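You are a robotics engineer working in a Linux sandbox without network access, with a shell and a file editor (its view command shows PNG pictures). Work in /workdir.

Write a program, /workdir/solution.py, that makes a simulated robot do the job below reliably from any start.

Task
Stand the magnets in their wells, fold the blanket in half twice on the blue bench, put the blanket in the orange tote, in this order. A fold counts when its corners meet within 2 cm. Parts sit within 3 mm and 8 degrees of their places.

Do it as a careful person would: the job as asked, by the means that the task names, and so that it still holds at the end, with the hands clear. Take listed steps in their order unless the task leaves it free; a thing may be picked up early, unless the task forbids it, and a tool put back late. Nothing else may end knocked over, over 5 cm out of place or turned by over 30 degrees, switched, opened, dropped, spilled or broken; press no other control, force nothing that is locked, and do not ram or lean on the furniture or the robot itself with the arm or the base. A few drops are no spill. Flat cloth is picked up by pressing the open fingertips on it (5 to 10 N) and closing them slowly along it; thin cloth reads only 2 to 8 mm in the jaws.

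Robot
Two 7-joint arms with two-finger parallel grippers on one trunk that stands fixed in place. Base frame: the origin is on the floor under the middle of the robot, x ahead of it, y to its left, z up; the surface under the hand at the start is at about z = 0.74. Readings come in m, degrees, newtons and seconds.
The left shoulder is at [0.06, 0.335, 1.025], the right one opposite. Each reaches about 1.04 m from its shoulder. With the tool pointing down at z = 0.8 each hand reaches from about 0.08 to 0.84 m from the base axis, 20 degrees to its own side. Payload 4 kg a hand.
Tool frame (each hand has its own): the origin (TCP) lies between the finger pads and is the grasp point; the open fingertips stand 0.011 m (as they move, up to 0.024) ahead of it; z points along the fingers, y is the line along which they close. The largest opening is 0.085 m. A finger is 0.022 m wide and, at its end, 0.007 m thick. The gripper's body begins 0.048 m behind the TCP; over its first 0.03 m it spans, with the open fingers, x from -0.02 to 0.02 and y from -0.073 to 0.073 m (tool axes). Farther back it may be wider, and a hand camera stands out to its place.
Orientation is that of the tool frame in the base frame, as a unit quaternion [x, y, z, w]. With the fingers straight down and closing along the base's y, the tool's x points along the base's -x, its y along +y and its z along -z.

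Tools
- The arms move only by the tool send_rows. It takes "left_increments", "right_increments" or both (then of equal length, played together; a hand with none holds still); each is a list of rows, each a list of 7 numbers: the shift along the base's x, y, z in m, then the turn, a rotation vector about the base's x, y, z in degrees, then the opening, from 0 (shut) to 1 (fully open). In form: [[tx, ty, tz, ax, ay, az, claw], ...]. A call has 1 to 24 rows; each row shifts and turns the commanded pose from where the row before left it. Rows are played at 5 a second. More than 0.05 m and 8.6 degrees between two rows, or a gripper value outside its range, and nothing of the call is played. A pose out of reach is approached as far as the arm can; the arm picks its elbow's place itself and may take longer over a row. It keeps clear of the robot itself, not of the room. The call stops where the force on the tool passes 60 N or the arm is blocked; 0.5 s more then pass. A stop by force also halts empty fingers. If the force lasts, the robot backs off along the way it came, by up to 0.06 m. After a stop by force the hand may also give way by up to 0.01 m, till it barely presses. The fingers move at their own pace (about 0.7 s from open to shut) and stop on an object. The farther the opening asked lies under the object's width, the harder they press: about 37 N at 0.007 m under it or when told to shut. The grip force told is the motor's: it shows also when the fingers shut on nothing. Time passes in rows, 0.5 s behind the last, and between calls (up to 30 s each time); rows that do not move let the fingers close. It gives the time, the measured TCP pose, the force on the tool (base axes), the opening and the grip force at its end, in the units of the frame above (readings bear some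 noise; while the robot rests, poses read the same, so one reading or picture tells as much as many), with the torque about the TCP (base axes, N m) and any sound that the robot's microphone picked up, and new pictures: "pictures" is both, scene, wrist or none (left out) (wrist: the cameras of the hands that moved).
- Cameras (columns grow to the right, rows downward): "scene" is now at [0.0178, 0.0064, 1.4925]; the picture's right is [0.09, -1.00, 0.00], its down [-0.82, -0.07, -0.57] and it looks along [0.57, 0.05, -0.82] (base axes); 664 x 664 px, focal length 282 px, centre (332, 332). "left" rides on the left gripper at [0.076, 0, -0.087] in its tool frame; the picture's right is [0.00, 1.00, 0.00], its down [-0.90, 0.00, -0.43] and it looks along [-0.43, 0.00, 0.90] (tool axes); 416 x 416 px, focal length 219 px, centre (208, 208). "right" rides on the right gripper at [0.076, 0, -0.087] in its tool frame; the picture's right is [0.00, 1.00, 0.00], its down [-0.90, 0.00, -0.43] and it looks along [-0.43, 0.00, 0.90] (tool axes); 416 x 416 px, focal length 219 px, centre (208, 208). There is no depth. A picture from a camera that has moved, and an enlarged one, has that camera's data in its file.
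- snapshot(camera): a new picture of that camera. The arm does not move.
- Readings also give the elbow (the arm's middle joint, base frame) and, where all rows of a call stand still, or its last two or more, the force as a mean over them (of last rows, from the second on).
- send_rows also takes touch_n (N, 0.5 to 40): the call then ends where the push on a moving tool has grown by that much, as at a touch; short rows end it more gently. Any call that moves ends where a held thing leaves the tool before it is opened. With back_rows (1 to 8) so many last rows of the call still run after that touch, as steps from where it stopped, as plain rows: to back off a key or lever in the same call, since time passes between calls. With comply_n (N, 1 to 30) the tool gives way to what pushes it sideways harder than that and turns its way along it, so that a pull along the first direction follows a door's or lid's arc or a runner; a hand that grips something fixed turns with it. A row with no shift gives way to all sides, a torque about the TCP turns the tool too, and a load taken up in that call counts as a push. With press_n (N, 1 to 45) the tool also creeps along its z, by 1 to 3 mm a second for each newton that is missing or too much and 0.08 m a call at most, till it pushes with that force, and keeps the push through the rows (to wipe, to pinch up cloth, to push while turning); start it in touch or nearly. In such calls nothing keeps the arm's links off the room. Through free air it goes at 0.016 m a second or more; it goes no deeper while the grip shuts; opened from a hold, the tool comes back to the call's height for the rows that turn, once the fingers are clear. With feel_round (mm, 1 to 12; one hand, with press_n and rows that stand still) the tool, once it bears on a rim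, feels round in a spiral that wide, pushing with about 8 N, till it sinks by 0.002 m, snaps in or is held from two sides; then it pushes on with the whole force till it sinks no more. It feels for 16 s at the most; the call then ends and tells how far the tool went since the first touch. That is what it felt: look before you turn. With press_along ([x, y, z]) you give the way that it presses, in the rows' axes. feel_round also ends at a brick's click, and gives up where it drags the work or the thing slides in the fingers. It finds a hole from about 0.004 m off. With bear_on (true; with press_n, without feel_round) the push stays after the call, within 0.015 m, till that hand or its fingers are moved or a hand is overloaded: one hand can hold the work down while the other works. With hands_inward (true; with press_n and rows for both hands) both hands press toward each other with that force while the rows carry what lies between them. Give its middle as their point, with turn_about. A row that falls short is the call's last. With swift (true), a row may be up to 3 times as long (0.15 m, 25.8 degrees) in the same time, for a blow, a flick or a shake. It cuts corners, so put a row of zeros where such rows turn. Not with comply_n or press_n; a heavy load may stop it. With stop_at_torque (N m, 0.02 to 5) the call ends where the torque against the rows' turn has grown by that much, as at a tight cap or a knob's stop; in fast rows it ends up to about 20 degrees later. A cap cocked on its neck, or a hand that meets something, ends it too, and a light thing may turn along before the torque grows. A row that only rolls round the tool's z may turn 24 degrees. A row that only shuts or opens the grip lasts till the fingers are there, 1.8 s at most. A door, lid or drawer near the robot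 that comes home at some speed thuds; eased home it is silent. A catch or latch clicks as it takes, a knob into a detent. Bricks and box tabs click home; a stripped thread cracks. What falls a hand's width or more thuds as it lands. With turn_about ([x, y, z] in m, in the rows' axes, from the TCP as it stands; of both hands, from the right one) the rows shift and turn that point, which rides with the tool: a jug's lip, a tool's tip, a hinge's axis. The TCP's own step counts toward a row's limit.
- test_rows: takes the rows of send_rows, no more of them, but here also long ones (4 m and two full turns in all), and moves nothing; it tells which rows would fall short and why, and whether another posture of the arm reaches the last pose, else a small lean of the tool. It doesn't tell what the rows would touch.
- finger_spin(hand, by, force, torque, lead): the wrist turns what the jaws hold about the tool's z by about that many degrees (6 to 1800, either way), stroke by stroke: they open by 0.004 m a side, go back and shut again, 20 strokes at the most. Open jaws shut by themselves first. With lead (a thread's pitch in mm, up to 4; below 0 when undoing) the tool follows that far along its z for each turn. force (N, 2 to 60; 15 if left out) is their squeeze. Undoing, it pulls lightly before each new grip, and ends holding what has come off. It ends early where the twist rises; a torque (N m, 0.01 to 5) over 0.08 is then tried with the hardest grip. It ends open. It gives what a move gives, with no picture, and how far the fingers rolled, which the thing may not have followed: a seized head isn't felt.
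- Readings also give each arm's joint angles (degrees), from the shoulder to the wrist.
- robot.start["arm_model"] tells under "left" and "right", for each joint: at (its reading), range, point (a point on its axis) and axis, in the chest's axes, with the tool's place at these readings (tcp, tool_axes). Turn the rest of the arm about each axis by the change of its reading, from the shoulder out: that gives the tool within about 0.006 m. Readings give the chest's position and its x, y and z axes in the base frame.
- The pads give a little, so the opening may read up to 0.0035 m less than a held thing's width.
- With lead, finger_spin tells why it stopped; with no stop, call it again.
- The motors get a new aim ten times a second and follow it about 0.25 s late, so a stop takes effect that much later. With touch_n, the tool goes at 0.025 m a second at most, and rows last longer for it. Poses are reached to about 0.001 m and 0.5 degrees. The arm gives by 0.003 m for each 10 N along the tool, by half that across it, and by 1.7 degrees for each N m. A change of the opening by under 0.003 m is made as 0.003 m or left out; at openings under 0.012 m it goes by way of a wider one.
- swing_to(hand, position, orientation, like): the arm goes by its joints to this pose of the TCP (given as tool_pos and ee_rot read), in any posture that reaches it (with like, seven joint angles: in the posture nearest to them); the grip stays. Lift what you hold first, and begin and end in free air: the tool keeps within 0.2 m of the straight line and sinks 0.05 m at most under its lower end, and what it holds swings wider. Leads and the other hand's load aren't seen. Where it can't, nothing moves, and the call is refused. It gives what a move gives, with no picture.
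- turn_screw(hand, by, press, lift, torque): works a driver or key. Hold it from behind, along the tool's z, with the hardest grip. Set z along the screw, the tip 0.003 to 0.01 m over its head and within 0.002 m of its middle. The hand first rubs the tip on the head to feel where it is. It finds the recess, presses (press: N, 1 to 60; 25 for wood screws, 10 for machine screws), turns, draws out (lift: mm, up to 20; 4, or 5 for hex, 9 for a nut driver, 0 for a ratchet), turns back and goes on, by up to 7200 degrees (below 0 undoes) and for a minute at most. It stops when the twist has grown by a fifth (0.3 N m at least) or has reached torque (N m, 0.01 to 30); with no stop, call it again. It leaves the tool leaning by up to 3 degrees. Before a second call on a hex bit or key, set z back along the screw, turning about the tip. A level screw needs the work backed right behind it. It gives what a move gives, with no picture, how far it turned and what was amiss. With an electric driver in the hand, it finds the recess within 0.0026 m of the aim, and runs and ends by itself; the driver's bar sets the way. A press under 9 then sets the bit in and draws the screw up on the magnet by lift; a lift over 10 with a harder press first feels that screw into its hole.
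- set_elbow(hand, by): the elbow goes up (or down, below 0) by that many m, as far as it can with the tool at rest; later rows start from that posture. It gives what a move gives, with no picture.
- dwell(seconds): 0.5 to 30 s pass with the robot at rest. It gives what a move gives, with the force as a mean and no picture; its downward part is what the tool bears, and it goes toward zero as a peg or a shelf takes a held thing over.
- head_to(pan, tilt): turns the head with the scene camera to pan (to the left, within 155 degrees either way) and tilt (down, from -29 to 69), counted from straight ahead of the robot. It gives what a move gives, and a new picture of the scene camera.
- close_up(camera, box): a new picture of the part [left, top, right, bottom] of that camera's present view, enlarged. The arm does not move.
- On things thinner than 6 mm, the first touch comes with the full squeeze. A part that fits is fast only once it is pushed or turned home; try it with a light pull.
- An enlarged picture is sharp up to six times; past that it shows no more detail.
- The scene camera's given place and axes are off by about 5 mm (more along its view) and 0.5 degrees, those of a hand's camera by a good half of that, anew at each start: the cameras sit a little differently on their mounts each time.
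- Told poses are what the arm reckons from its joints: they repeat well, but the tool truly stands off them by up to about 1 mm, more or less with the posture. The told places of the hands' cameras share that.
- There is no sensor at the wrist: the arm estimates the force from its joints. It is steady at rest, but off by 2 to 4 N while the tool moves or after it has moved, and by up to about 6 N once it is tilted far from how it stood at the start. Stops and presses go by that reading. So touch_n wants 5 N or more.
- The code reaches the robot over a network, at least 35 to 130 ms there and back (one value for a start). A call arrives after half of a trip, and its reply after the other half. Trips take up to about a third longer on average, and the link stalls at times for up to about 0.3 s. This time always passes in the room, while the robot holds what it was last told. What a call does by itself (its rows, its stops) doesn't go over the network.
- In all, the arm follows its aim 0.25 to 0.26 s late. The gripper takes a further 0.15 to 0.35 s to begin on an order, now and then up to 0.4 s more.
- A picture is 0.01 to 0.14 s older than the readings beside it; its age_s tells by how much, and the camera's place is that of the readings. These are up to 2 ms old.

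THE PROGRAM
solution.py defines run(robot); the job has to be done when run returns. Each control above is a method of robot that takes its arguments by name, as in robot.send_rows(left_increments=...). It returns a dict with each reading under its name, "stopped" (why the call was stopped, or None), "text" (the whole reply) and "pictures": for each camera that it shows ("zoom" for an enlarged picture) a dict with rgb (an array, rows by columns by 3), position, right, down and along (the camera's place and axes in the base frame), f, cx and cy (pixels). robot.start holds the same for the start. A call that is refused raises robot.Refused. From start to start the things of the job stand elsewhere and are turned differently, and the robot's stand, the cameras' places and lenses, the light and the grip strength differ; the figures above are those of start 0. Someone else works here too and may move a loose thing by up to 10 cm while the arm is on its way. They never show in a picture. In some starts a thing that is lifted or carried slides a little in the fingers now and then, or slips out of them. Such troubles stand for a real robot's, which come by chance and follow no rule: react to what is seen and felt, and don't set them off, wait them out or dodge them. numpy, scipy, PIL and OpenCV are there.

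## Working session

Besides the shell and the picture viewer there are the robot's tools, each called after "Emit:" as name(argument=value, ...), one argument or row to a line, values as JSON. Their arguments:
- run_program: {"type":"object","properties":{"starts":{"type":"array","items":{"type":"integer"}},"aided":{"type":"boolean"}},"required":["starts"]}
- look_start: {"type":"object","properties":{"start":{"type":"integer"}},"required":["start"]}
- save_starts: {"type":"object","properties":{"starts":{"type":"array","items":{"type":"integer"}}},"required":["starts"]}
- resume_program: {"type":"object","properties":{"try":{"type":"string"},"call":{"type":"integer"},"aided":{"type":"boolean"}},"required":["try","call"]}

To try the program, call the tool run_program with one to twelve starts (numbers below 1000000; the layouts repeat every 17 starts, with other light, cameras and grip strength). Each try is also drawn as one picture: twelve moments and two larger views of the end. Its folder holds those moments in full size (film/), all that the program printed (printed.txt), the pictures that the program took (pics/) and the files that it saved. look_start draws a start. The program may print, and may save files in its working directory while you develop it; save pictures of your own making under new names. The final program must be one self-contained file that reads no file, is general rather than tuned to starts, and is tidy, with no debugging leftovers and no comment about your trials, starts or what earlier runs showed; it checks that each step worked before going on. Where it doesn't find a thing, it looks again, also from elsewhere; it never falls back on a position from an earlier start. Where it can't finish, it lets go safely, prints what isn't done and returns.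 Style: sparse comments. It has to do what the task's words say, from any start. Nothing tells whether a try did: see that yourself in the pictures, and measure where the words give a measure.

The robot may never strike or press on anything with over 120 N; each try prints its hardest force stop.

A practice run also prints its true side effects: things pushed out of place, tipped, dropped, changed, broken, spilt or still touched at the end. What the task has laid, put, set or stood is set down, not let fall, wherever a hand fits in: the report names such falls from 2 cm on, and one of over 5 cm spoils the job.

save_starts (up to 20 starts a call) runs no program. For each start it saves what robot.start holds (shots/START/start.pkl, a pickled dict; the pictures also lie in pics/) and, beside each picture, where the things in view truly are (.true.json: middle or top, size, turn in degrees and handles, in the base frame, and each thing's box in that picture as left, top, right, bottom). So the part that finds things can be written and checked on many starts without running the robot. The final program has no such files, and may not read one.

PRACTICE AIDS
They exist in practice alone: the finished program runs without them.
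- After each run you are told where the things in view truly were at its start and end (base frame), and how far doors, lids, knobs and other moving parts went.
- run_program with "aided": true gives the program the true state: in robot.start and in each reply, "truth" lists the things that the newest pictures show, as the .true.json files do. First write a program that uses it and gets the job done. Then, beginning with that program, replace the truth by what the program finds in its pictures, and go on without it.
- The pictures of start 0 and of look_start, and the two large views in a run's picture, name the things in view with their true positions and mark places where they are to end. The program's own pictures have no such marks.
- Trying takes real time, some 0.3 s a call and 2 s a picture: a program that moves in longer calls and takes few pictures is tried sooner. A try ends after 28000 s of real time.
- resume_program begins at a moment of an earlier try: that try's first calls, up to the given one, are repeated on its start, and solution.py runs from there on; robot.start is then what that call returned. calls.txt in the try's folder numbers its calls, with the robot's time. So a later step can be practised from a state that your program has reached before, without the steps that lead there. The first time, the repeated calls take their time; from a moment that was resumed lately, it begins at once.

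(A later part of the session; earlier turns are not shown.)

View /workdir/v/a.png

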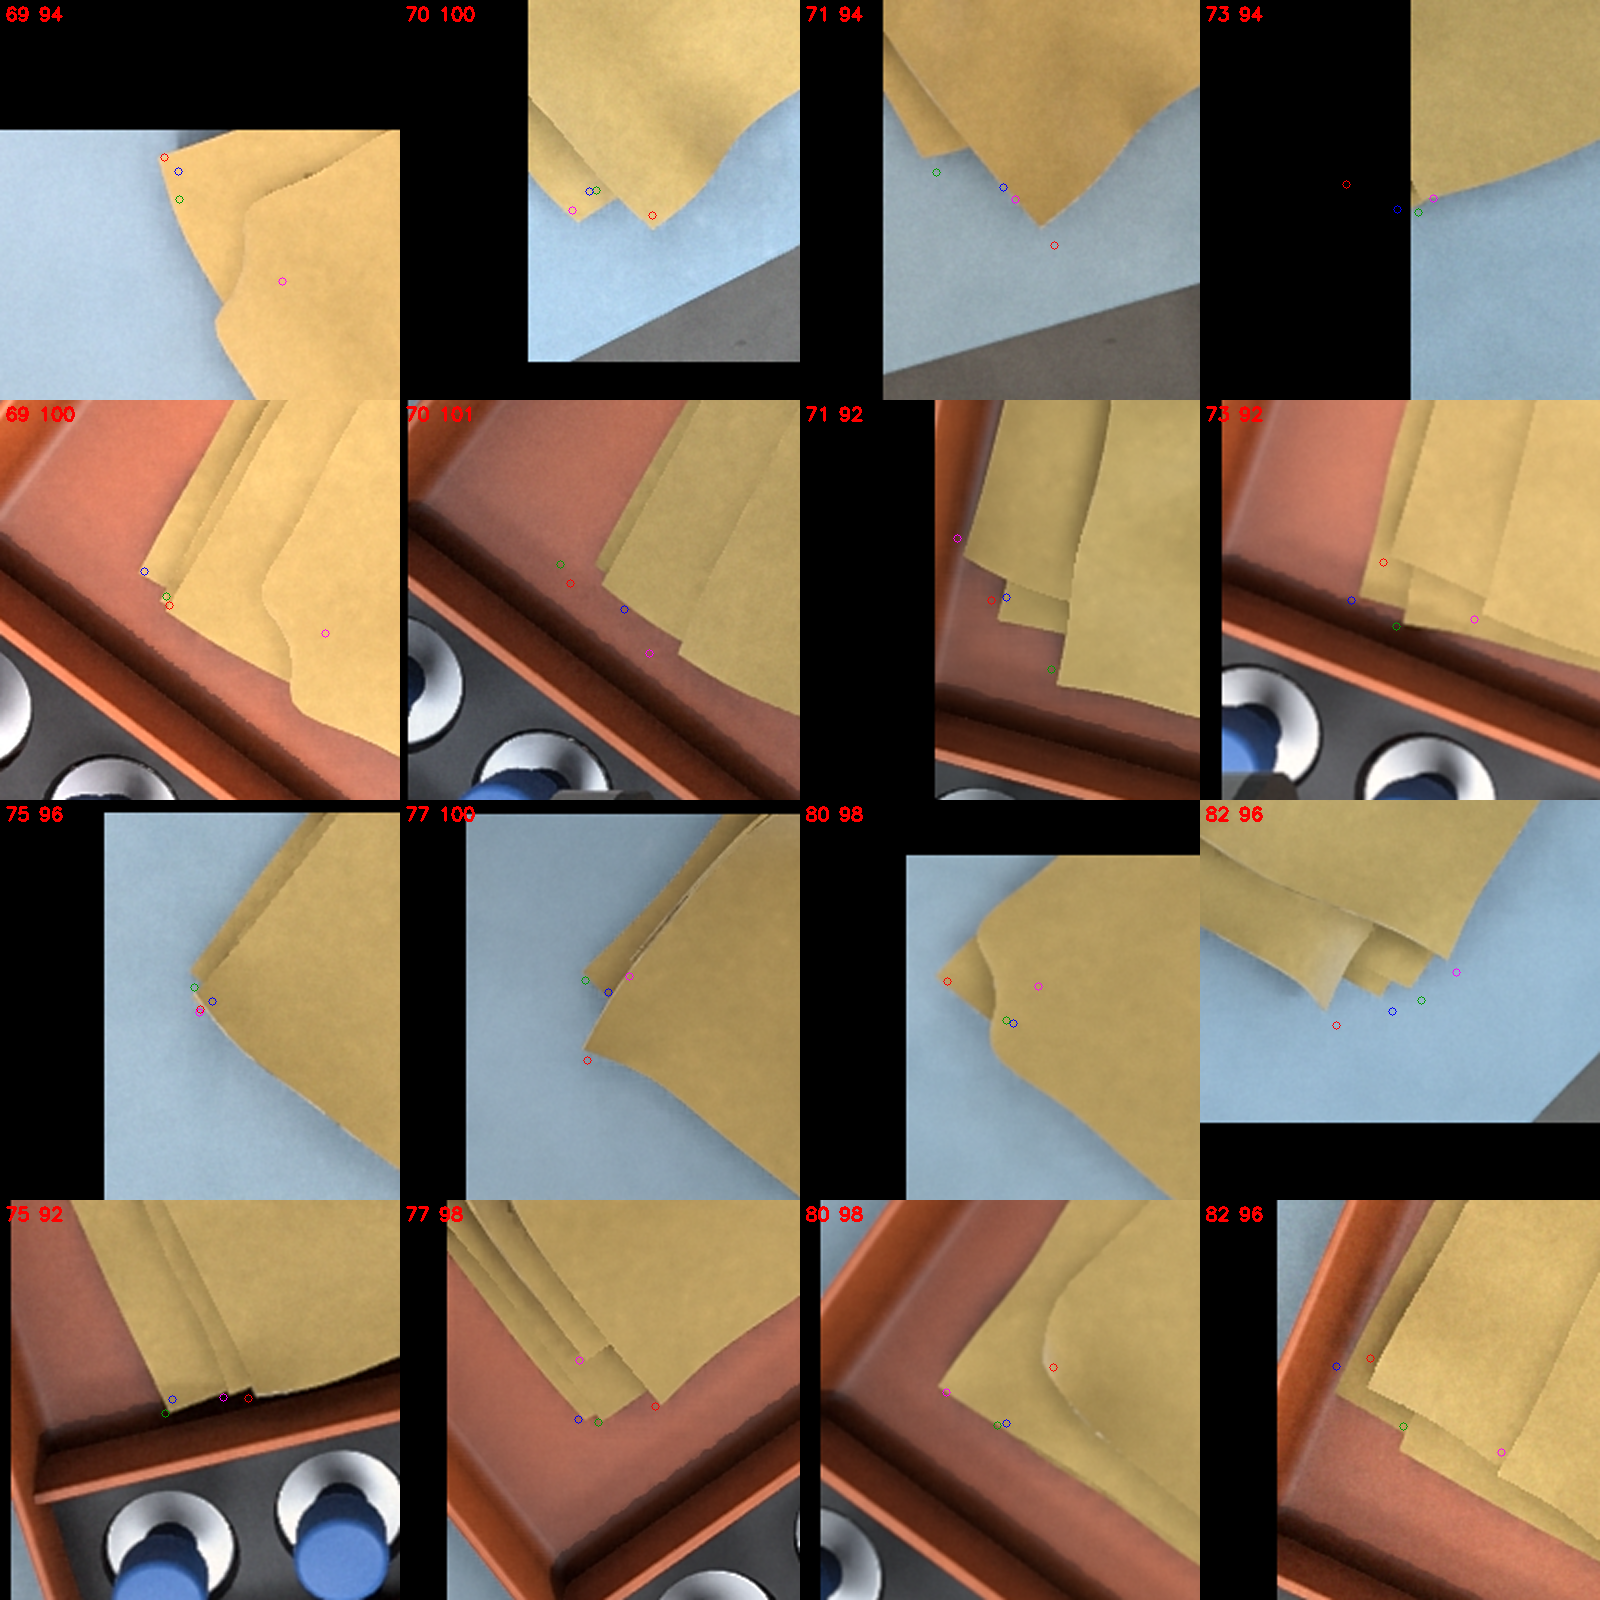

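```bash
cd /workdir && for n in 22 25 27; do echo "--- t$n"; cat dev/t$n.py; done; for r in 048 049 050 051 052 053 054 055 056 057 058 059; do echo "== $r $(ls -d runs/${r}_*)"; grep '^##' runs/${r}_*/log.txt | grep -v -E 'TRUE|shift|rough' | cut -c4-170 | tail -4; done
```

```text
--- t22


def xpinch(robot, b, poses, opening, press, ahead):
    arms = b.arms
    c0 = robot.corners()
    for h in poses:
        arms.claw[h] = opening / STROKE
    low = 0.008 - 0.012 * (opening / STROKE) ** 2
    arms.glide({h: [moved(q, up * UP) for up in (0.04, low)] for h, q in poses.items()})
    def rep(name):
        print(name, 'moved', mm((robot.corners() - c0) @ ahead), mm((robot.corners() - c0) @ np.cross(UP, ahead)), 'hands', [(mm((arms.tip(h) - poses[h][:3]) @ ahead), round(1000 * (arms.tip(h)[2] - TOP), 1), arms.gap(h), arms.now[h + '_grasp_force']) for h in poses])
    widths = np.r_[np.full(4, opening), np.linspace(opening, 0.012, round(opening / 0.007))]
    arms.play({h: np.c_[np.zeros((len(widths), 6)), widths / STROKE] for h in poses}, press_n=press, press_along=[0, 0, -1])
    rep('gathered')
    for h in poses: arms.claw[h] = 0
    arms.play({h: [[0, 0, 0.0006, 0, 0, 0, 0]] * 6 + [[0, 0, 0.012, 0, 0, 0, 0]] * 2 for h in poses})
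    rep('lifted')

def run(robot):
    robot = Spy(robot)
    try:
        arms, bench = resumed(robot, claw=1.0)
        b = Blanket(arms, bench, 0.0275)
        arms.rise(*HANDS)
        c = at(robot.corners(), TOP)
        c[1] += [-0.008, 0.006, 0]
        f, width = crease(np.array([[c[2], c[1]], [c[3], c[0]]]))
        stations, second, sign = b.layout.plan_folds(f, b.place())
        opening, aim = KKK
        grips = b.layout.astride(f, width)[0]
        arms.reach({h: moved(q, 0.06 * UP) for h, q in grips.items()})
        xpinch(robot, b, grips, 0.042, 14, f.ahead)
        b.follow(b.layout.track(f, grips, stations))
        b.sweep_off(0.03 * unit(at(stations[-1].origin - stations[0].origin, 0)))
        corners = b.measure(second, SHORT, LONG / 2)
        f, width = crease(b.refine(corners, [0, 1]), (1, 0.4) if second.left @ bench.ahead < 0 else (0.4, 1))
        packet = f.shifted(sign * 0.04)
        f = f.shifted(-sign * aim)
        grips = b.layout.astride(f, width)[0]
        xpinch(robot, b, grips, opening, 14, sign * f.ahead)
        b.follow(b.layout.track(f, grips, trail(packet, sign, SHORT / 2, 0.02, last=0.006)))
        g = Frame(f.origin, f.az + 180 * (sign < 0))
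        state(robot, arms, 'laid', g)
        held = {h: arms.pose(h) for h in HANDS}
        arms.grip(HANDS, 0.035)
        for h in HANDS: arms.call('close_up', camera=h, box=[108, 130, 308, 330])
        arms.glide({h: [moved(q, 0.07 * UP)] for h, q in held.items()}, pictures='wrist')
        state(robot, arms, 'free', g)
        arms.glide({h: [moved(q, -0.002 * UP)] for h, q in held.items()})
        for h in HANDS: arms.claw[h] = 0
        arms.play({h: [[0, 0, 0.0003, 0, 0, 0, 0]] * 7 + [[0, 0, 0.012, 0, 0, 0, 0]] * 2 for h in HANDS})
        state(robot, arms, 'again', g)
        start = line(*(at(held[h][:3], TOP) for h in HANDS))
        tote = b.layout.into_tote(b.place(), start, sign, SHORT / 2)
        b.follow(b.layout.track(start, held, tote))
        b.sweep_off(0.02 * sign * tote[0].ahead)
        state(robot, arms, 'tote', Frame(f.origin, tote[0].az + 180 * (sign < 0)))
        b.measure(Frame(b.place().origin, tote[0].az), SHORT / 2, LONG / 2, TOP + FLOOR + 0.002)
    except Exception:
        print(_tb.format_exc())
        arms.look('scene')
--- t25


HAND_BALLS[5] = [0, 0, 0.125, 0.03]
def grips_(arms): return [(arms.gap(h), arms.now[h + '_grasp_force']) for h in HANDS]
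def back(opening): return 0.0134 * (opening / STROKE) ** 2.7

def run(robot):
    robot = Spy(robot)
    try:
        O = dict(strokes=((0.076, 0.03), (0.076, 0.022)), tilt=0, drag=0.04, last=0.014, pin=0.04, pics=True, regrip=True)
        O.update(KKK); print(O)
        arms, bench = resumed(robot, claw=1.0)
        b = Blanket(arms, bench, 0.0275)
        f, width = Frame(np.array([0.4535, 0.0545, TOP]), 89.8), 0.235
        g = Frame(f.origin, -90.0)
        az = {'left': 179.8, 'right': -0.2}
        def poses(s, bank=0, tilt=0):
            return {h: pose(s(0, SIDE[h] * (width / 2 - INSET)), az[h], O['tilt'] + (tilt if h == 'right' else -tilt), bank * -SIDE[h]) for h in HANDS}
        grips = poses(f)
        c0 = robot.corners()
        def rep(name):
            print(name, 'moved', mm((robot.corners() - c0) @ f.ahead), mm((robot.corners() - c0) @ f.left), 'top', robot.truth['blanket']['top_z'], [(mm((arms.tip(h) - grips[h][:3]) @ f.ahead), round(1000 * (arms.tip(h)[2] - TOP), 1), arms.gap(h), arms.now[h + '_grasp_force'], arms.now[h + '_ft_force'][2]) for h in HANDS])
        def stroke(grips, wide, narrow, above):
            for h in HANDS: arms.claw[h] = wide / STROKE
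            arms.glide({h: [moved(q, up * UP) for up in above + [0.007 - back(wide)]] for h, q in grips.items()}, rest=1)
            arms.play({h: [[0] * 6 + [wide / STROKE]] * 4 for h in HANDS}, press_n=8, press_along=[0, 0, -1])
            w = np.linspace(wide, narrow, round((wide - narrow) / 0.006) + 1)
            arms.play({h: np.c_[np.zeros((len(w) - 1, 2)), -0.6 * np.diff(back(w)), np.zeros((len(w) - 1, 3)), w[1:] / STROKE] for h in HANDS}, press_n=8, press_along=[0, 0, -1])
            for h in HANDS: arms.claw[h] = narrow / STROKE
            rep('stroke')
            arms.glide({h: [moved(q, 0.008 * UP)] for h, q in grips.items()}, ease=False, pictures='wrist' if O['pics'] else 'none')
        arms.reach({h: moved(q, 0.06 * UP) for h, q in grips.items()})
        taken = 0
        for i, (wide, narrow) in enumerate(O['strokes']):
            if i: arms.grip(HANDS, wide); rep('reopened')
            stroke(grips, wide, narrow, [] if i else [0.04])
            taken += (wide - narrow) / 2
        taken += narrow / 2 - 0.006
        arms.grip(HANDS, 0)
        rep('shut')
        b.lift(*HANDS)
        def go(stations, bank, tilt=0, **k):
            arms.glide({h: [poses(s, bank, tilt)[h] for s in stations] for h in HANDS}, **k)
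        packet = f.shifted(0.02)
        hang = SHORT / 2 - taken
        S = lambda a, up: packet.shifted(-(a - SHORT / 4), up)
        go([S(0.07, 0.1), S(-0.04, hang + 0.025)], 0, 5, step=0.04, rest=3)
        state(robot, arms, f'hang {hang} {mm(arms.tip("left")[2] - robot.corners()[:, 2])}', g)
        go([S(0.07, hang - 0.055), S(hang - 0.011, O['drag']), S(hang - 0.007, O['last'])], 0, step=0.028)
        state(robot, arms, f'laid', g)
        held = {h: arms.pose(h) for h in HANDS}
        arms.grip(HANDS, 0.035)
        arms.glide({h: [moved(q, 0.01 * g.ahead), moved(q, 0.03 * g.ahead + 0.03 * UP), moved(q, 0.03 * g.ahead + 0.08 * UP)] for h, q in held.items()}, step=0.02, pictures='wrist')
        state(robot, arms, 'free', g)
    except Exception:
        print(_tb.format_exc())
        arms.look('scene')
--- t27


HAND_BALLS[5] = [0, 0, 0.125, 0.03]
def grips_(arms): return [(arms.gap(h), arms.now[h + '_grasp_force']) for h in HANDS]
def back(opening): return 0.0134 * (opening / STROKE) ** 2.7

def run(robot):
    robot = Spy(robot)
    try:
        O = dict(cycles=((0.045, 0.0),), last=0.014, drop=0.002)
        O.update(KKK); print(O)
        arms, bench = resumed(robot, claw=1.0)
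        b = Blanket(arms, bench, 0.0275)
        f, width = Frame(np.array([0.4535, 0.0545, TOP]), 89.8), 0.235
        g = Frame(f.origin, -90.0)
        az = {'left': 179.8, 'right': -0.2}
        def poses(s, bank=0, tilt=0):
            return {h: pose(s(0, SIDE[h] * (width / 2 - INSET)), az[h], (tilt if h == 'right' else -tilt), bank * -SIDE[h]) for h in HANDS}
        def go(stations, bank, tilt=0, **k):
            arms.glide({h: [poses(s, bank, tilt)[h] for s in stations] for h in HANDS}, **k)
        packet = f.shifted(0.02)
        S = lambda a, up: packet.shifted(-(a - SHORT / 4), up)
        reply = robot.start
        for i, (depth, final) in enumerate(O['cycles']):
            hang = SHORT / 2 - depth - 0.003
            opening = depth + 0.006
            grips = {}
            for h in HANDS:
                outline = Outline(arms.look(h, reply), bench, f.origin, 0.3, TOP + 0.005)
                edge = outline.edge(Frame(at(arms.tip(h), TOP), g.az), (-0.02, 0.02), 0.05)[0]
                grips[h] = pose(edge(opening / 2 - depth), az[h], 0, SIDE[h] * np.degrees(O['drop'] / (opening + 0.007)))
                print('edge', h, edge.origin, edge.az, axes(grips[h])[2])
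                arms.claw[h] = opening / STROKE
            c0 = robot.corners()
            def rep(name):
                print(name, 'moved', mm((robot.corners() - c0) @ g.ahead), mm((robot.corners() - c0) @ g.left), 'top', robot.truth['blanket']['top_z'], [(mm((arms.tip(h) - grips[h][:3]) @ g.ahead), round(1000 * (arms.tip(h)[2] - TOP), 1), arms.gap(h), arms.now[h + '_grasp_force'], arms.now[h + '_ft_force'][2]) for h in HANDS])
            arms.glide({h: [moved(q, up * UP) for up in (0.05, 0.01 - back(opening))] for h, q in grips.items()}, rest=1)
            arms.play({h: [[0] * 6 + [opening / STROKE]] * 4 for h in HANDS}, press_n=8, press_along=[0, 0, -1], pictures='wrist')
            rep('pressed')
            w = np.linspace(opening, 0.016, round((opening - 0.016) / 0.006) + 1)
            arms.play({h: np.c_[np.outer(np.diff(w) / 2, g.ahead) + np.outer(-0.6 * np.diff(back(w)), UP), np.zeros((len(w) - 1, 3)), w[1:] / STROKE] for h in HANDS}, press_n=8, press_along=[0, 0, -1], pictures='wrist')
            rep('pushed')
            arms.grip(HANDS, final)
            rep('shut')
            arms.play({h: [[0, 0, 0.012, 0, 0, 0, arms.claw[h]]] * 2 for h in HANDS}, pictures='wrist')
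            go([S(0.07, 0.1), S(-0.04, hang + 0.025)], 0, 5, step=0.04, rest=3)
            state(robot, arms, f'hang {hang} {mm(arms.tip("left")[2] - robot.corners()[:, 2])}', g)
            go([S(0.07, hang - 0.055), S(hang - 0.011, 0.04), S(hang - 0.007, O['last'])], 0, step=0.028)
            state(robot, arms, f'laid', g)
            held = {h: arms.pose(h) for h in HANDS}
            arms.grip(HANDS, 0.035)
            reply = arms.glide({h: [moved(q, 0.01 * g.ahead), moved(q, 0.03 * g.ahead + 0.03 * UP), moved(q, 0.03 * g.ahead + 0.08 * UP)] for h, q in held.items()}, step=0.02, pictures='wrist')
            state(robot, arms, 'free', g)
    except Exception:
        print(_tb.format_exc())
        arms.look('scene')
== 048 runs/048_start1
pinch [(0.0037, 30.2), (0.0041, 10.1)]
follow [0.0037, 0.0041]
follow [0.0037, 0.0041]
size [5.164  1.3205] [26.607  10.1557] [0.6842 1.6796 8.6217 0.9707] [ 0.4152 -0.1663  0.4271 -0.3486  0.6793 -0.1637  0.6747 -0.3425]
== 049 runs/049_start1
follow [0.0027, 0.0031]
follow [0.0027, 0.0031]
banks [array([-90.    ,  10.0659,   0.    ]), array([89.7373,  9.6557,  0.2218])]
size
== 050 runs/050_start1
follow [0.0027, 0.0024]
follow [0.0027, 0.0024]
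banks [array([-90.0528,   9.8972,  -0.3299]), array([89.9193, 10.0588, -0.0071])]
size
== 051 runs/051_start1
follow [0.0027, 0.0041]
tote [[45, -84, 2], [29, -67, 2], [-51, 85, -2], [-23, 65, -2]] worst 194 mid [500, -163, 743] [0.0258, 0.0258] 0.793 0.31
size [64.4847 61.2156] [45.167  18.0335] [16.9178 18.4247  3.8492 27.3514] [ 0.4309 -0.1329  0.4036 -0.3733  0.7135 -0.1284  0.6589 -0.3608]
Traceback (most recent call last):
== 052 runs/052_start1
follow [0.0024, 0.0044]
tote [[19, -75, 0], [57, -86, -2], [-41, 97, 9], [-35, 64, -6]] worst 208 mid [525, -150, 747] [0.0265, 0.0265] 0.782 0.31
size [36.5367 92.3713] [45.4391 21.8764] [16.8973 18.1581 11.858  23.7434] [ 0.4545 -0.1478  0.4133 -0.3579  0.7336 -0.101   0.6727 -0.3639]
Traceback (most recent call last):
== 053 runs/053_start1
follow [0.0027, 0.0031]
follow [0.0027, 0.0037]
size [39.4989 82.1074] [48.4924 13.4005] [10.731   9.2816 19.058   9.3344] [ 0.4264 -0.161   0.4234 -0.3779  0.7067 -0.1045  0.6738 -0.362 ]
Traceback (most recent call last):
== 054 runs/054_start1
follow [0.002, 0.0041]
follow [0.002, 0.0041]
size [34.0533 80.7799] [-6.0245 20.7674] [17.5384  1.8014 19.6897 12.5983] [ 0.435  -0.1499  0.418  -0.3608  0.663  -0.1098  0.6761 -0.3677]
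Traceback (most recent call last):
== 055 runs/055_start1
pinch [(0.0071, 15.8), (0.0044, 30.6)]
again [(0.0071, 12.3), (0.0044, 31.2)]
again [(0.0068, 14.0), (0.0044, 30.3)]
Traceback (most recent call last):
== 056 runs/056_start1
free [[55, -27, -1], [-18, 19, 1], [-21, 5, 0], [-16, 5, -2]] worst 86 mid [334, 150, 742] [0.0347, 0.0357] 0.763 0.28
force [[0.9, -0.4, 1.4], [-0.9, -1.1, 1.6]]
again [(0.0, 24.9), (0.0044, 30.8)]
hang [[28, -13, -1], [-14, 15, 2], [-10, -2, 1], [-5, 1, -1]] worst 51 mid [410, 171, 742] [0.0, 0.0044] 0.932 0.1
== 057 runs/057_start1
shut moved [55, -51, -51, 56] [9, 2, 2, 9] top 0.792 [(1, 5.0, 0.0044, 30.8, 2.1), (-1, 2.3, 0.0153, 28.0, 3.5)]
hang 0.1225 [124, 118, 125, 127] [[7, -7, -1], [-7, 10, 5], [-2, -1, -2], [3, -3, -4]] worst 23 mid [340, 208, 764] [0.0044, 0.0153] 0.935 0.05
laid [[9, -8, -2], [-3, 13, 3], [-4, -1, 1], [-1, -4, -2]] worst 25 mid [333, 160, 743] [0.0044, 0.0153] 0.803 0.21
free [[8, -8, -2], [-3, 13, 3], [-5, 0, 1], [-1, -4, -2]] worst 24 mid [332, 161, 743] [0.0357, 0.0354] 0.773 0.25
== 058 runs/058_start1
again [(0.0, 24.9), (0.0037, 31.3)] [0.009600623991264046, 0.010500431992224168]
shut [[8, -17, -4], [-5, 31, 5], [-4, 1, 1], [0, -13, -4]] worst 51 mid [410, 190, 744] [0.0, 0.0037] 0.785 0.2
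hang 0.1225 [147, 144, 144, 147] [[17, -10, -2], [-21, 21, 1], [-2, -1, 1], [7, -11, -2]] worst 49 mid [418, 185, 742] [0.0, 0.0037] 0.913 0.11
laid [[8, -20, -3], [-4, 35, 6], [-4, 0, 1], [-1, -14, -3]] worst 57 mid [430, 198, 744] [0.0, 0.0037] 0.792 0.17
== 059 runs/059_start1
shut moved [-2, -2, -2, -2] [3, 3, 3, 3] top 0.777 [(-15, 4.1, 0.0048, 30.5, 8.9), (-18, 2.8, 0.0075, 26.8, 9.8)]
hang 0.1295 [145, 136, 144, 145] [[2, -6, -3], [-4, 11, 6], [-1, -1, -2], [2, -2, -3]] worst 20 mid [354, 206, 752] [0.0048, 0.0075] 0.929 0.05
laid [[5, -7, -2], [-1, 10, 3], [-3, -3, 0], [-1, -2, -2]] worst 19 mid [352, 176, 743] [0.0048, 0.0075] 0.788 0.21
free [[5, -6, -2], [-1, 11, 3], [-3, -3, 0], [-1, -2, -2]] worst 19 mid [351, 177, 743] [0.0347, 0.0357] 0.771 0.25
```

```bash
cd /workdir; for d in runs/0[4-7][0-9]_*; do case $d in runs/06[01278]*|runs/066*) continue;; esac; echo "$(stat -c %y $d | cut -c12-19) $d $(head -1 $d/calls.txt | cut -c1-60) $(wc -l < $d/calls.txt) $(grep -E '^\[' $d/log.txt | sed -n '1p;$p' | grep -oE 't=[0-9.]+ real=[0-9]+' | tr '\n' ' ')"; done | tail -28; cat dev/t33.py
```

```text
01:27:06 runs/046_start1 1 7.2 s swing_to 126 t=339.2 real=16 t=375.1 real=264 
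01:33:07 runs/047_start1 1 7.2 s swing_to 133 t=389.2 real=141 
02:08:40 runs/048_start1 1 7.2 s swing_to 130 t=286.5 real=7 t=403.5 real=470 
02:15:24 runs/049_start1 1 7.2 s swing_to 103 t=285.2 real=4 t=314.4 real=128 
02:21:47 runs/050_start1 1 7.2 s swing_to 111 t=285.1 real=5 t=312.4 real=157 
02:29:05 runs/051_start1 1 7.2 s swing_to 121 t=285.0 real=3 
02:36:37 runs/052_start1 1 7.2 s swing_to 119 t=285.0 real=4 
02:46:39 runs/053_start1 1 7.2 s swing_to 130 t=286.5 real=4 
02:59:50 runs/054_start1 1 7.2 s swing_to 145 t=286.6 real=6 
03:10:05 runs/055_start1 1 7.2 s swing_to 119 t=336.2 real=4 
03:22:19 runs/056_start1 1 7.2 s swing_to 128 t=337.6 real=5 t=389.6 real=354 
03:31:53 runs/057_start1 1 7.2 s swing_to 125 t=337.6 real=5 t=381.1 real=223 
03:39:29 runs/058_start1 1 7.2 s swing_to 139 t=380.1 real=13 t=416.0 real=170 
03:43:01 runs/059_start1 1 7.2 s swing_to 134 t=383.3 real=5 t=399.4 real=81 
05:40:49 runs/063_start1 1 7.2 s swing_to 94 t=287.4 real=8 t=291.6 real=13 
05:43:51 runs/064_start1 1 7.2 s swing_to 114 t=287.4 real=8 t=324.1 real=117 
05:47:33 runs/065_start1 1 7.2 s swing_to 118 t=287.4 real=7 t=351.8 real=144 
08:13:20 runs/069_start53 1 7.8 s swing_to 88 t=187.6 real=7 t=219.9 real=158 
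08:17:13 runs/070_start53 1 7.8 s swing_to 80 t=187.7 real=7 
08:27:29 runs/071_start53 1 7.8 s swing_to 108 t=187.5 real=6 t=252.8 real=282 
08:33:09 runs/072_start53 1 7.8 s swing_to 105 t=187.8 real=7 t=247.3 real=203 
08:38:00 runs/073_start53 1 7.8 s swing_to 82 t=187.6 real=5 t=234.3 real=171 
08:43:06 runs/074_start53 1 7.8 s swing_to 100 t=187.8 real=5 t=256.3 real=191 
08:50:27 runs/075_start53 1 7.8 s swing_to 104 t=187.7 real=5 t=270.6 real=313 
09:05:13 runs/076_start53 1 7.8 s swing_to 87 t=187.6 real=8 t=251.7 real=337 
09:16:15 runs/077_start53 1 7.8 s swing_to 114 t=187.6 real=9 t=295.3 real=577 
09:28:01 runs/078_start53 1 7.8 s swing_to 105 t=187.4 real=9 
09:44:00 runs/079_start53 1 7.8 s swing_to 108 t=187.6 real=10 

def run(robot):
    robot = Spy(robot)
    try:
        arms, bench = resumed(robot, (0.62, -0.065))
        b = Blanket(arms, bench, 0.0275)
        arms.reach({}, 'both')
        q = pose([0.555, 0.44, TOP], -90, 0)
        arms.reach({'left': moved(q, 0.05 * UP)})
        arms.go('left', moved(q, -0.008 * UP))
        press = dict(press_n=6, press_along=[0, 0, -1])
        arms.play({'left': [[0] * 6 + [1]] * 3 + [[0, 0.012, 0, 0, 0, 0, 1]] * 8}, **press)
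        arms.rise('left')
        arms.reach({}, 'both')
        mid = robot.corners().mean(0) + [0.115, 0, 0]
        f = b.fold_again(Frame(at(mid, TOP), 0.0))
        arms.reach({}, 'both')
        zoom(robot, arms, f.origin)
        state(robot, arms, 'RES fold2', f)
        b.put_away(f)
        arms.reach({}, 'both')
        zoom(robot, arms, b.place().origin, 0.2)
        state(robot, arms, 'RES tote', f)
    except Exception:
        print(_tb.format_exc())
```

```bash
cd /workdir && for s in 69 70 71 73 75 77 80 82 83; do echo "== $s"; awk '/STAGE flat/{n=NR} {l[NR]=$0} END{for(i=n-3;i<=n+45;i++) print l[i]}' runs/082_start$s/log.txt | grep -E '^## +(size|TRUE)' | head -6 | sed 's/## *//g; s/  */ /g; s/\(\.[0-9]\)[0-9]*/\1/g' | cut -c1-150; done
```

```text
== 69
TRUE [347, 470, 332, 453, 585, 561] [[351, 39, 1], [460, 369, 1], [907, 223, 4], [787, -87, 1]] top 0.7
size [-5.0 -2.0] [-3.5 -2.6] [2.0 1.4 1.1 1.1 ] [ 6.3 5.3 3.8 11.8 ] [0.0, 0.0] [ 0.4 0.3 0.9 0.2 0.3 0.0 0.7 -0.1]
TRUE [347, 470, 332, 453, 585, 561] [[351, 39, 1], [460, 369, 1], [907, 223, 4], [787, -87, 1]] top 0.7
TRUE [349, 443, 336, 424, 566, 538] [[366, 33, 1], [476, 365, 1], [898, 229, 3], [774, -84, 1]] top 0.7
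TRUE [347, 13, 333, 23, 352, 328] [[254, 34, 69], [273, 381, 71], [286, 385, 69], [259, 53, 82]] top 1.0
TRUE [353, 6, 339, 24, 359, 333] [[377, 30, 1], [380, 383, 7], [381, 389, 5], [391, 50, 3]] top 0.7
== 70
TRUE [351, 467, 345, 468, 584, 582] [[432, 557, 4], [783, 572, 1], [802, 105, 1], [457, 89, 2]] top 0.7
size [-2.0 -9.9] [-5.4 -5.1] [0.9 1.0 0.9 1.0] [6.3 9.7 2.8 3.8] [0.0, 0.1] [0.7 0.5 0.8 0.1 0.4 0.5 0.4 0.0]
TRUE [351, 467, 345, 468, 584, 582] [[432, 557, 4], [783, 572, 1], [802, 105, 1], [457, 89, 2]] top 0.7
TRUE [351, 436, 347, 442, 562, 560] [[440, 546, 1], [791, 555, 1], [806, 119, 1], [459, 104, 2]] top 0.7
TRUE [339, 14, 345, 9, 353, 331] [[358, 208, 28], [378, 547, 36], [378, 561, 37], [363, 216, 29]] top 1.0
TRUE [351, 2, 351, 2, 352, 350] [[436, 204, 3], [431, 555, 5], [431, 556, 3], [437, 205, 1]] top 0.7
== 71
TRUE [349, 468, 353, 475, 584, 591] [[918, 33, 4], [908, 382, 3], [440, 370, 13], [443, 17, 1]] top 0.7
size [-3.9 -3.5] [-2.4 -3.6 ] [0.8 1.3 0.9 1.1] [3.9 1.0 5.7 3.8] [0.0, 0.3] [0.4 0.3 0.9 0.3 0.4 0.0 0.9 0.0]
TRUE [349, 468, 353, 475, 584, 591] [[918, 33, 4], [908, 382, 3], [440, 370, 13], [443, 17, 1]] top 0.7
TRUE [355, 440, 355, 444, 565, 568] [[902, 27, 4], [896, 382, 3], [456, 375, 13], [458, 20, 1]] top 0.7
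TRUE [353, 19, 353, 11, 355, 351] [[352, 125, 33], [349, 478, 37], [330, 480, 40], [341, 127, 32]] top 1.0
TRUE [356, 14, 353, 2, 355, 354] [[430, 120, 1], [428, 476, 1], [429, 475, 15], [430, 122, 3]] top 0.7
== 73
TRUE [344, 466, 355, 435, 563, 577] [[825, 348, 3], [862, 5, 1], [396, -17, 1], [390, 338, 1]] top 0.7
size [-6.3 3.8] [ 3.7 -4.6 ] [6.1 2.0 0.7 1.2 ] [ 6.7 11.1 6.3 10.1] [0.0, 0.4] [ 0.3 0.3 0.8 0.3 0.3 -0.0 0.8 -0.0]
TRUE [344, 466, 355, 435, 563, 577] [[825, 348, 3], [862, 5, 1], [396, -17, 1], [390, 338, 1]] top 0.7
TRUE [351, 442, 357, 439, 568, 562] [[843, 353, 1], [854, 2, 1], [412, -18, 1], [404, 339, 1]] top 0.7
TRUE [350, 9, 356, 6, 359, 347] [[298, 378, 70], [300, 28, 69], [298, 19, 66], [293, 375, 67]] top 1.0
TRUE [355, 4, 356, 3, 359, 352] [[411, 378, 1], [415, 23, 1], [413, 19, 2], [410, 375, 3]] top 0.7
== 75
TRUE [344, 462, 337, 460, 586, 560] [[792, -253, 9], [791, 91, 11], [329, 107, 1], [332, -230, 1]] top 0.7
size [ -3.4 -36.8] [-2.9 0.5] [1.6 5.9 1.0 1.7] [5.1 7.3 2.7 1.2] [0.0, 1.9] [ 0.7 0.0 0.3 0.1 0.7 -0.2 0.3 -0.2]
TRUE [344, 462, 337, 460, 586, 560] [[792, -253, 9], [791, 91, 11], [329, 107, 1], [332, -230, 1]] top 0.7
TRUE [347, 437, 355, 440, 569, 553] [[779, -255, 9], [777, 92, 11], [340, 108, 1], [339, -247, 7]] top 0.7
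TRUE [349, 21, 356, 20, 361, 344] [[273, -156, 98], [263, 193, 109], [247, 205, 102], [253, -151, 98]] top 1.0
TRUE [357, 4, 357, 11, 361, 353] [[402, -157, 1], [402, 200, 1], [402, 204, 3], [402, -153, 12]] top 0.7
== 77
TRUE [302, 424, 348, 427, 554, 514] [[793, -239, 1], [741, 59, 1], [317, 46, 5], [370, -298, 4]] top 0.7
size [-35.3 -41.7] [-8.3 -2.0] [8.2 1.1 1.3 1.0] [ 1.7 13.7 3.7 0.5] [0.0, 0.1] [ 0.3 0.0 0.7 0.1 0.3 -0.3 0.8 -0.2]
TRUE [302, 424, 348, 427, 554, 514] [[793, -239, 1], [741, 59, 1], [317, 46, 5], [370, -298, 4]] top 0.7
TRUE [309, 399, 350, 445, 570, 496] [[827, -236, 4], [732, 59, 1], [333, 49, 4], [386, -297, 4]] top 0.7
TRUE [341, 20, 349, 32, 358, 331] [[226, -247, 94], [203, 93, 111], [205, 111, 101], [196, -238, 101]] top 1.0
TRUE [353, 5, 353, 9, 358, 348] [[357, -247, 1], [359, 106, 3], [357, 111, 3], [359, -242, 9]] top 0.7
== 80
TRUE [351, 469, 349, 414, 583, 542] [[335, 78, 5], [426, 418, 2], [878, 292, 1], [736, -27, 1]] top 0.7
size [ -2.0 -48.3] [-5.0 3.0] [3.4 1.2 1.4 1.8] [2.4 8.9 4.4 3.8] [0.1, 0.6] [ 0.4 0.4 0.8 0.2 0.3 0.0 0.7 -0.0]
TRUE [351, 469, 349, 414, 583, 542] [[335, 78, 5], [426, 418, 2], [878, 292, 1], [736, -27, 1]] top 0.7
TRUE [355, 438, 338, 431, 569, 543] [[349, 74, 5], [445, 416, 2], [869, 305, 1], [770, -19, 1]] top 0.7
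TRUE [353, 3, 340, 16, 352, 341] [[254, 5, 94], [252, 358, 100], [253, 357, 97], [256, 17, 105]] top 1.0
TRUE [353, 2, 341, 15, 352, 342] [[398, 4, 17], [393, 357, 6], [393, 356, 4], [408, 15, 13]] top 0.7
== 82
TRUE [287, 434, 354, 472, 587, 517] [[931, 271, 6], [887, -13, 1], [457, -76, 1], [459, 278, 1]] top 0.7
size [ 3.5 -16.0] [-0.6 -5.9] [3.2 1.5 1.1 1.4] [ 7.5 5.2 3.4 28.8] [0.0, 0.3] [ 0.4 0.2 0.9 0.2 0.4 -0.0 0.9 -0.0]
TRUE [287, 434, 354, 472, 587, 517] [[931, 271, 6], [887, -13, 1], [457, -76, 1], [459, 278, 1]] top 0.7
TRUE [294, 409, 355, 443, 571, 494] [[920, 276, 6], [875, -15, 1], [470, -76, 1], [477, 279, 1]] top 0.7
TRUE [332, 26, 349, 10, 357, 325] [[387, 436, 34], [353, 105, 43], [345, 81, 37], [379, 429, 35]] top 1.0
TRUE [352, 9, 354, 4, 358, 348] [[451, 437, 1], [454, 85, 3], [447, 79, 5], [449, 433, 2]] top 0.7
== 83
TRUE [343, 377, 349, 403, 546, 495] [[893, -89, 7], [879, 254, 3], [504, 295, 1], [491, -54, 12]] top 0.7
size [-57.8 -39.9] [-1.4 -6.9] [5.4 1.0 1.2 0.7] [5.1 0.8 5.1 1.9 ] [0.0, 0.3] [ 0.5 0.2 0.9 0.2 0.4 -0.0 0.9 -0.0 ]
TRUE [343, 377, 349, 403, 546, 495] [[893, -89, 7], [879, 254, 3], [504, 295, 1], [491, -54, 12]] top 0.7
TRUE [347, 344, 351, 373, 527, 472] [[880, -88, 5], [863, 259, 3], [521, 298, 1], [508, -53, 12]] top 0.7
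TRUE [335, 27, 349, 36, 355, 331] [[393, 30, 39], [383, 365, 41], [364, 384, 36], [357, 35, 36]] top 1.0
TRUE [354, 10, 349, 18, 360, 343] [[439, 27, 1], [451, 381, 1], [446, 387, 8], [442, 38, 15]] top 0.7
```

```bash
cd /workdir; wc -l dev/*.py | tail -50; cat build.sh; cat var.sh; cat dev/t33.py; cat dev/t30.py; cat dev/resume.py
```

```text
    20 dev/f2.py
    10 dev/hang.py
   252 dev/magnets.py
   243 dev/magnets_v1.py
    31 dev/main.py
    13 dev/mont.py
    11 dev/odd.py
    22 dev/off.py
    13 dev/pics.py
    26 dev/resume.py
   152 dev/room.py
   141 dev/room_v1.py
    18 dev/skew.py
    26 dev/sp.py
     6 dev/sub.py
    16 dev/t1.py
    38 dev/t10.py
    43 dev/t11.py
    15 dev/t12.py
    12 dev/t13.py
    45 dev/t14.py
    37 dev/t15.py
    39 dev/t16.py
    32 dev/t17.py
    26 dev/t18.py
    43 dev/t19.py
    18 dev/t2.py
    13 dev/t20.py
    54 dev/t21.py
    61 dev/t22.py
    58 dev/t23.py
    55 dev/t24.py
    57 dev/t25.py
    43 dev/t26.py
    56 dev/t27.py
    19 dev/t28.py
    36 dev/t29.py
    14 dev/t3.py
    26 dev/t30.py
    37 dev/t31.py
    95 dev/t32.py
    25 dev/t33.py
    46 dev/t4.py
    25 dev/t5.py
    41 dev/t6.py
    57 dev/t7.py
    27 dev/t8.py
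    26 dev/t9.py
    21 dev/tr.py
 15121 total
#!/bin/sh
cat dev/core.py dev/room.py dev/magnets.py dev/cloth.py dev/main.py dev/dbg.py dev/resume.py ${1:-dev/t1.py} > solution.py && python3 -m py_compile solution.py
#!/bin/sh
sed "s/KKK/$2/" $1 > /tmp/var.py && ./build.sh /tmp/var.py; date

def run(robot):
    robot = Spy(robot)
    try:
        arms, bench = resumed(robot, (0.62, -0.065))
        b = Blanket(arms, bench, 0.0275)
        arms.reach({}, 'both')
        q = pose([0.555, 0.44, TOP], -90, 0)
        arms.reach({'left': moved(q, 0.05 * UP)})
        arms.go('left', moved(q, -0.008 * UP))
        press = dict(press_n=6, press_along=[0, 0, -1])
        arms.play({'left': [[0] * 6 + [1]] * 3 + [[0, 0.012, 0, 0, 0, 0, 1]] * 8}, **press)
        arms.rise('left')
        arms.reach({}, 'both')
        mid = robot.corners().mean(0) + [0.115, 0, 0]
        f = b.fold_again(Frame(at(mid, TOP), 0.0))
        arms.reach({}, 'both')
        zoom(robot, arms, f.origin)
        state(robot, arms, 'RES fold2', f)
        b.put_away(f)
        arms.reach({}, 'both')
        zoom(robot, arms, b.place().origin, 0.2)
        state(robot, arms, 'RES tote', f)
    except Exception:
        print(_tb.format_exc())

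_run = run
_measure = Blanket.measure
def _m(self, f, length, width, z=TOP + 0.002):
    self.whereabouts = f.box(length + 0.08, width + 0.08)
    _inspect = self.inspect
    def insp(points, z=TOP + 0.002):
        o = _inspect(points, z)
        if width < 0.2:
            for a in (-1, 1):
                self.arms.enlarge(o.view, Frame(f(a * length / 2), f.az).box(0.05, width + 0.04))
        return o
    self.inspect = insp
    try:
        return _measure(self, f, length, width, z)
    finally:
        del self.inspect
Blanket.measure = _m
def run(robot):
    robot = Spy(robot); robot.cap = KKK
    try:
        _run(robot)
    except Exception:
        print(_tb.format_exc())
        robot.cap = 1e9
        robot.snapshot(camera='scene')


def resumed(robot, centre=(0.52, -0.265), az=0.0, claw=1.0):
    arms = Arms.__new__(Arms); arms.robot = robot; arms.now = robot.start; arms.claw = {h: claw for h in HANDS}; arms.gain = {}; arms.shift = {}
    tote = Tote.__new__(Tote); Frame.__init__(tote, np.array([*centre, TOP]), az); tote.length, tote.width = 0.345, 0.228
    bench = Bench.__new__(Bench); bench.tote = tote
    bench.cells = cells = grid(tote(0.1, 0.4), Bench.RADIUS, Bench.CELL)
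    u, v = tote.local(cells)
    bench.space = np.minimum.reduce([u + 0.21, 0.42 - u, v + 0.21, 0.71 - v]); bench.clutter = np.maximum(0.71 - v, 0)
    bench.heap = tote(0.05, 0.42); bench.front = Frame(tote(-0.21, 0.3), az); bench.ahead = bench.front.ahead; bench.depth = 0.63
    spots = cells[::3, ::3].reshape(-1, 3)
    bench.spots = spots[(bench.room(spots) > 0.012) & (norm(spots - bench.heap) < 0.55)]
    bench.middle = bench.spots[bench.room(bench.spots).argmax()]
    arms.focus = bench.middle
    return arms, bench

mm = lambda x: np.round(1000 * np.array(x)).astype(int).tolist()
def state(robot, arms, name, g):
    c = robot.corners(); d = c - c.mean(0)
    print(name, mm(np.c_[d @ g.ahead, d @ g.left, d[:, 2]]), 'worst', mm(max(norm(p - q) for p in c for q in c)), 'mid', mm(c.mean(0)), [arms.gap(h) for h in HANDS], robot.truth['blanket']['top_z'], robot.truth['blanket']['lies_open'])

def zoom(robot, arms, point, size=0.16):
    view = View(robot.snapshot(camera='scene')['pictures']['scene']) if not hasattr(arms, 'sv') else arms.sv
    arms.sv = view
    px = view.pixel(point); r = view.f * size / norm(point - view.place)
    robot.close_up(camera='scene', box=[int(px[0] - r), int(px[1] - r), int(px[0] + r), int(px[1] + r)])
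```

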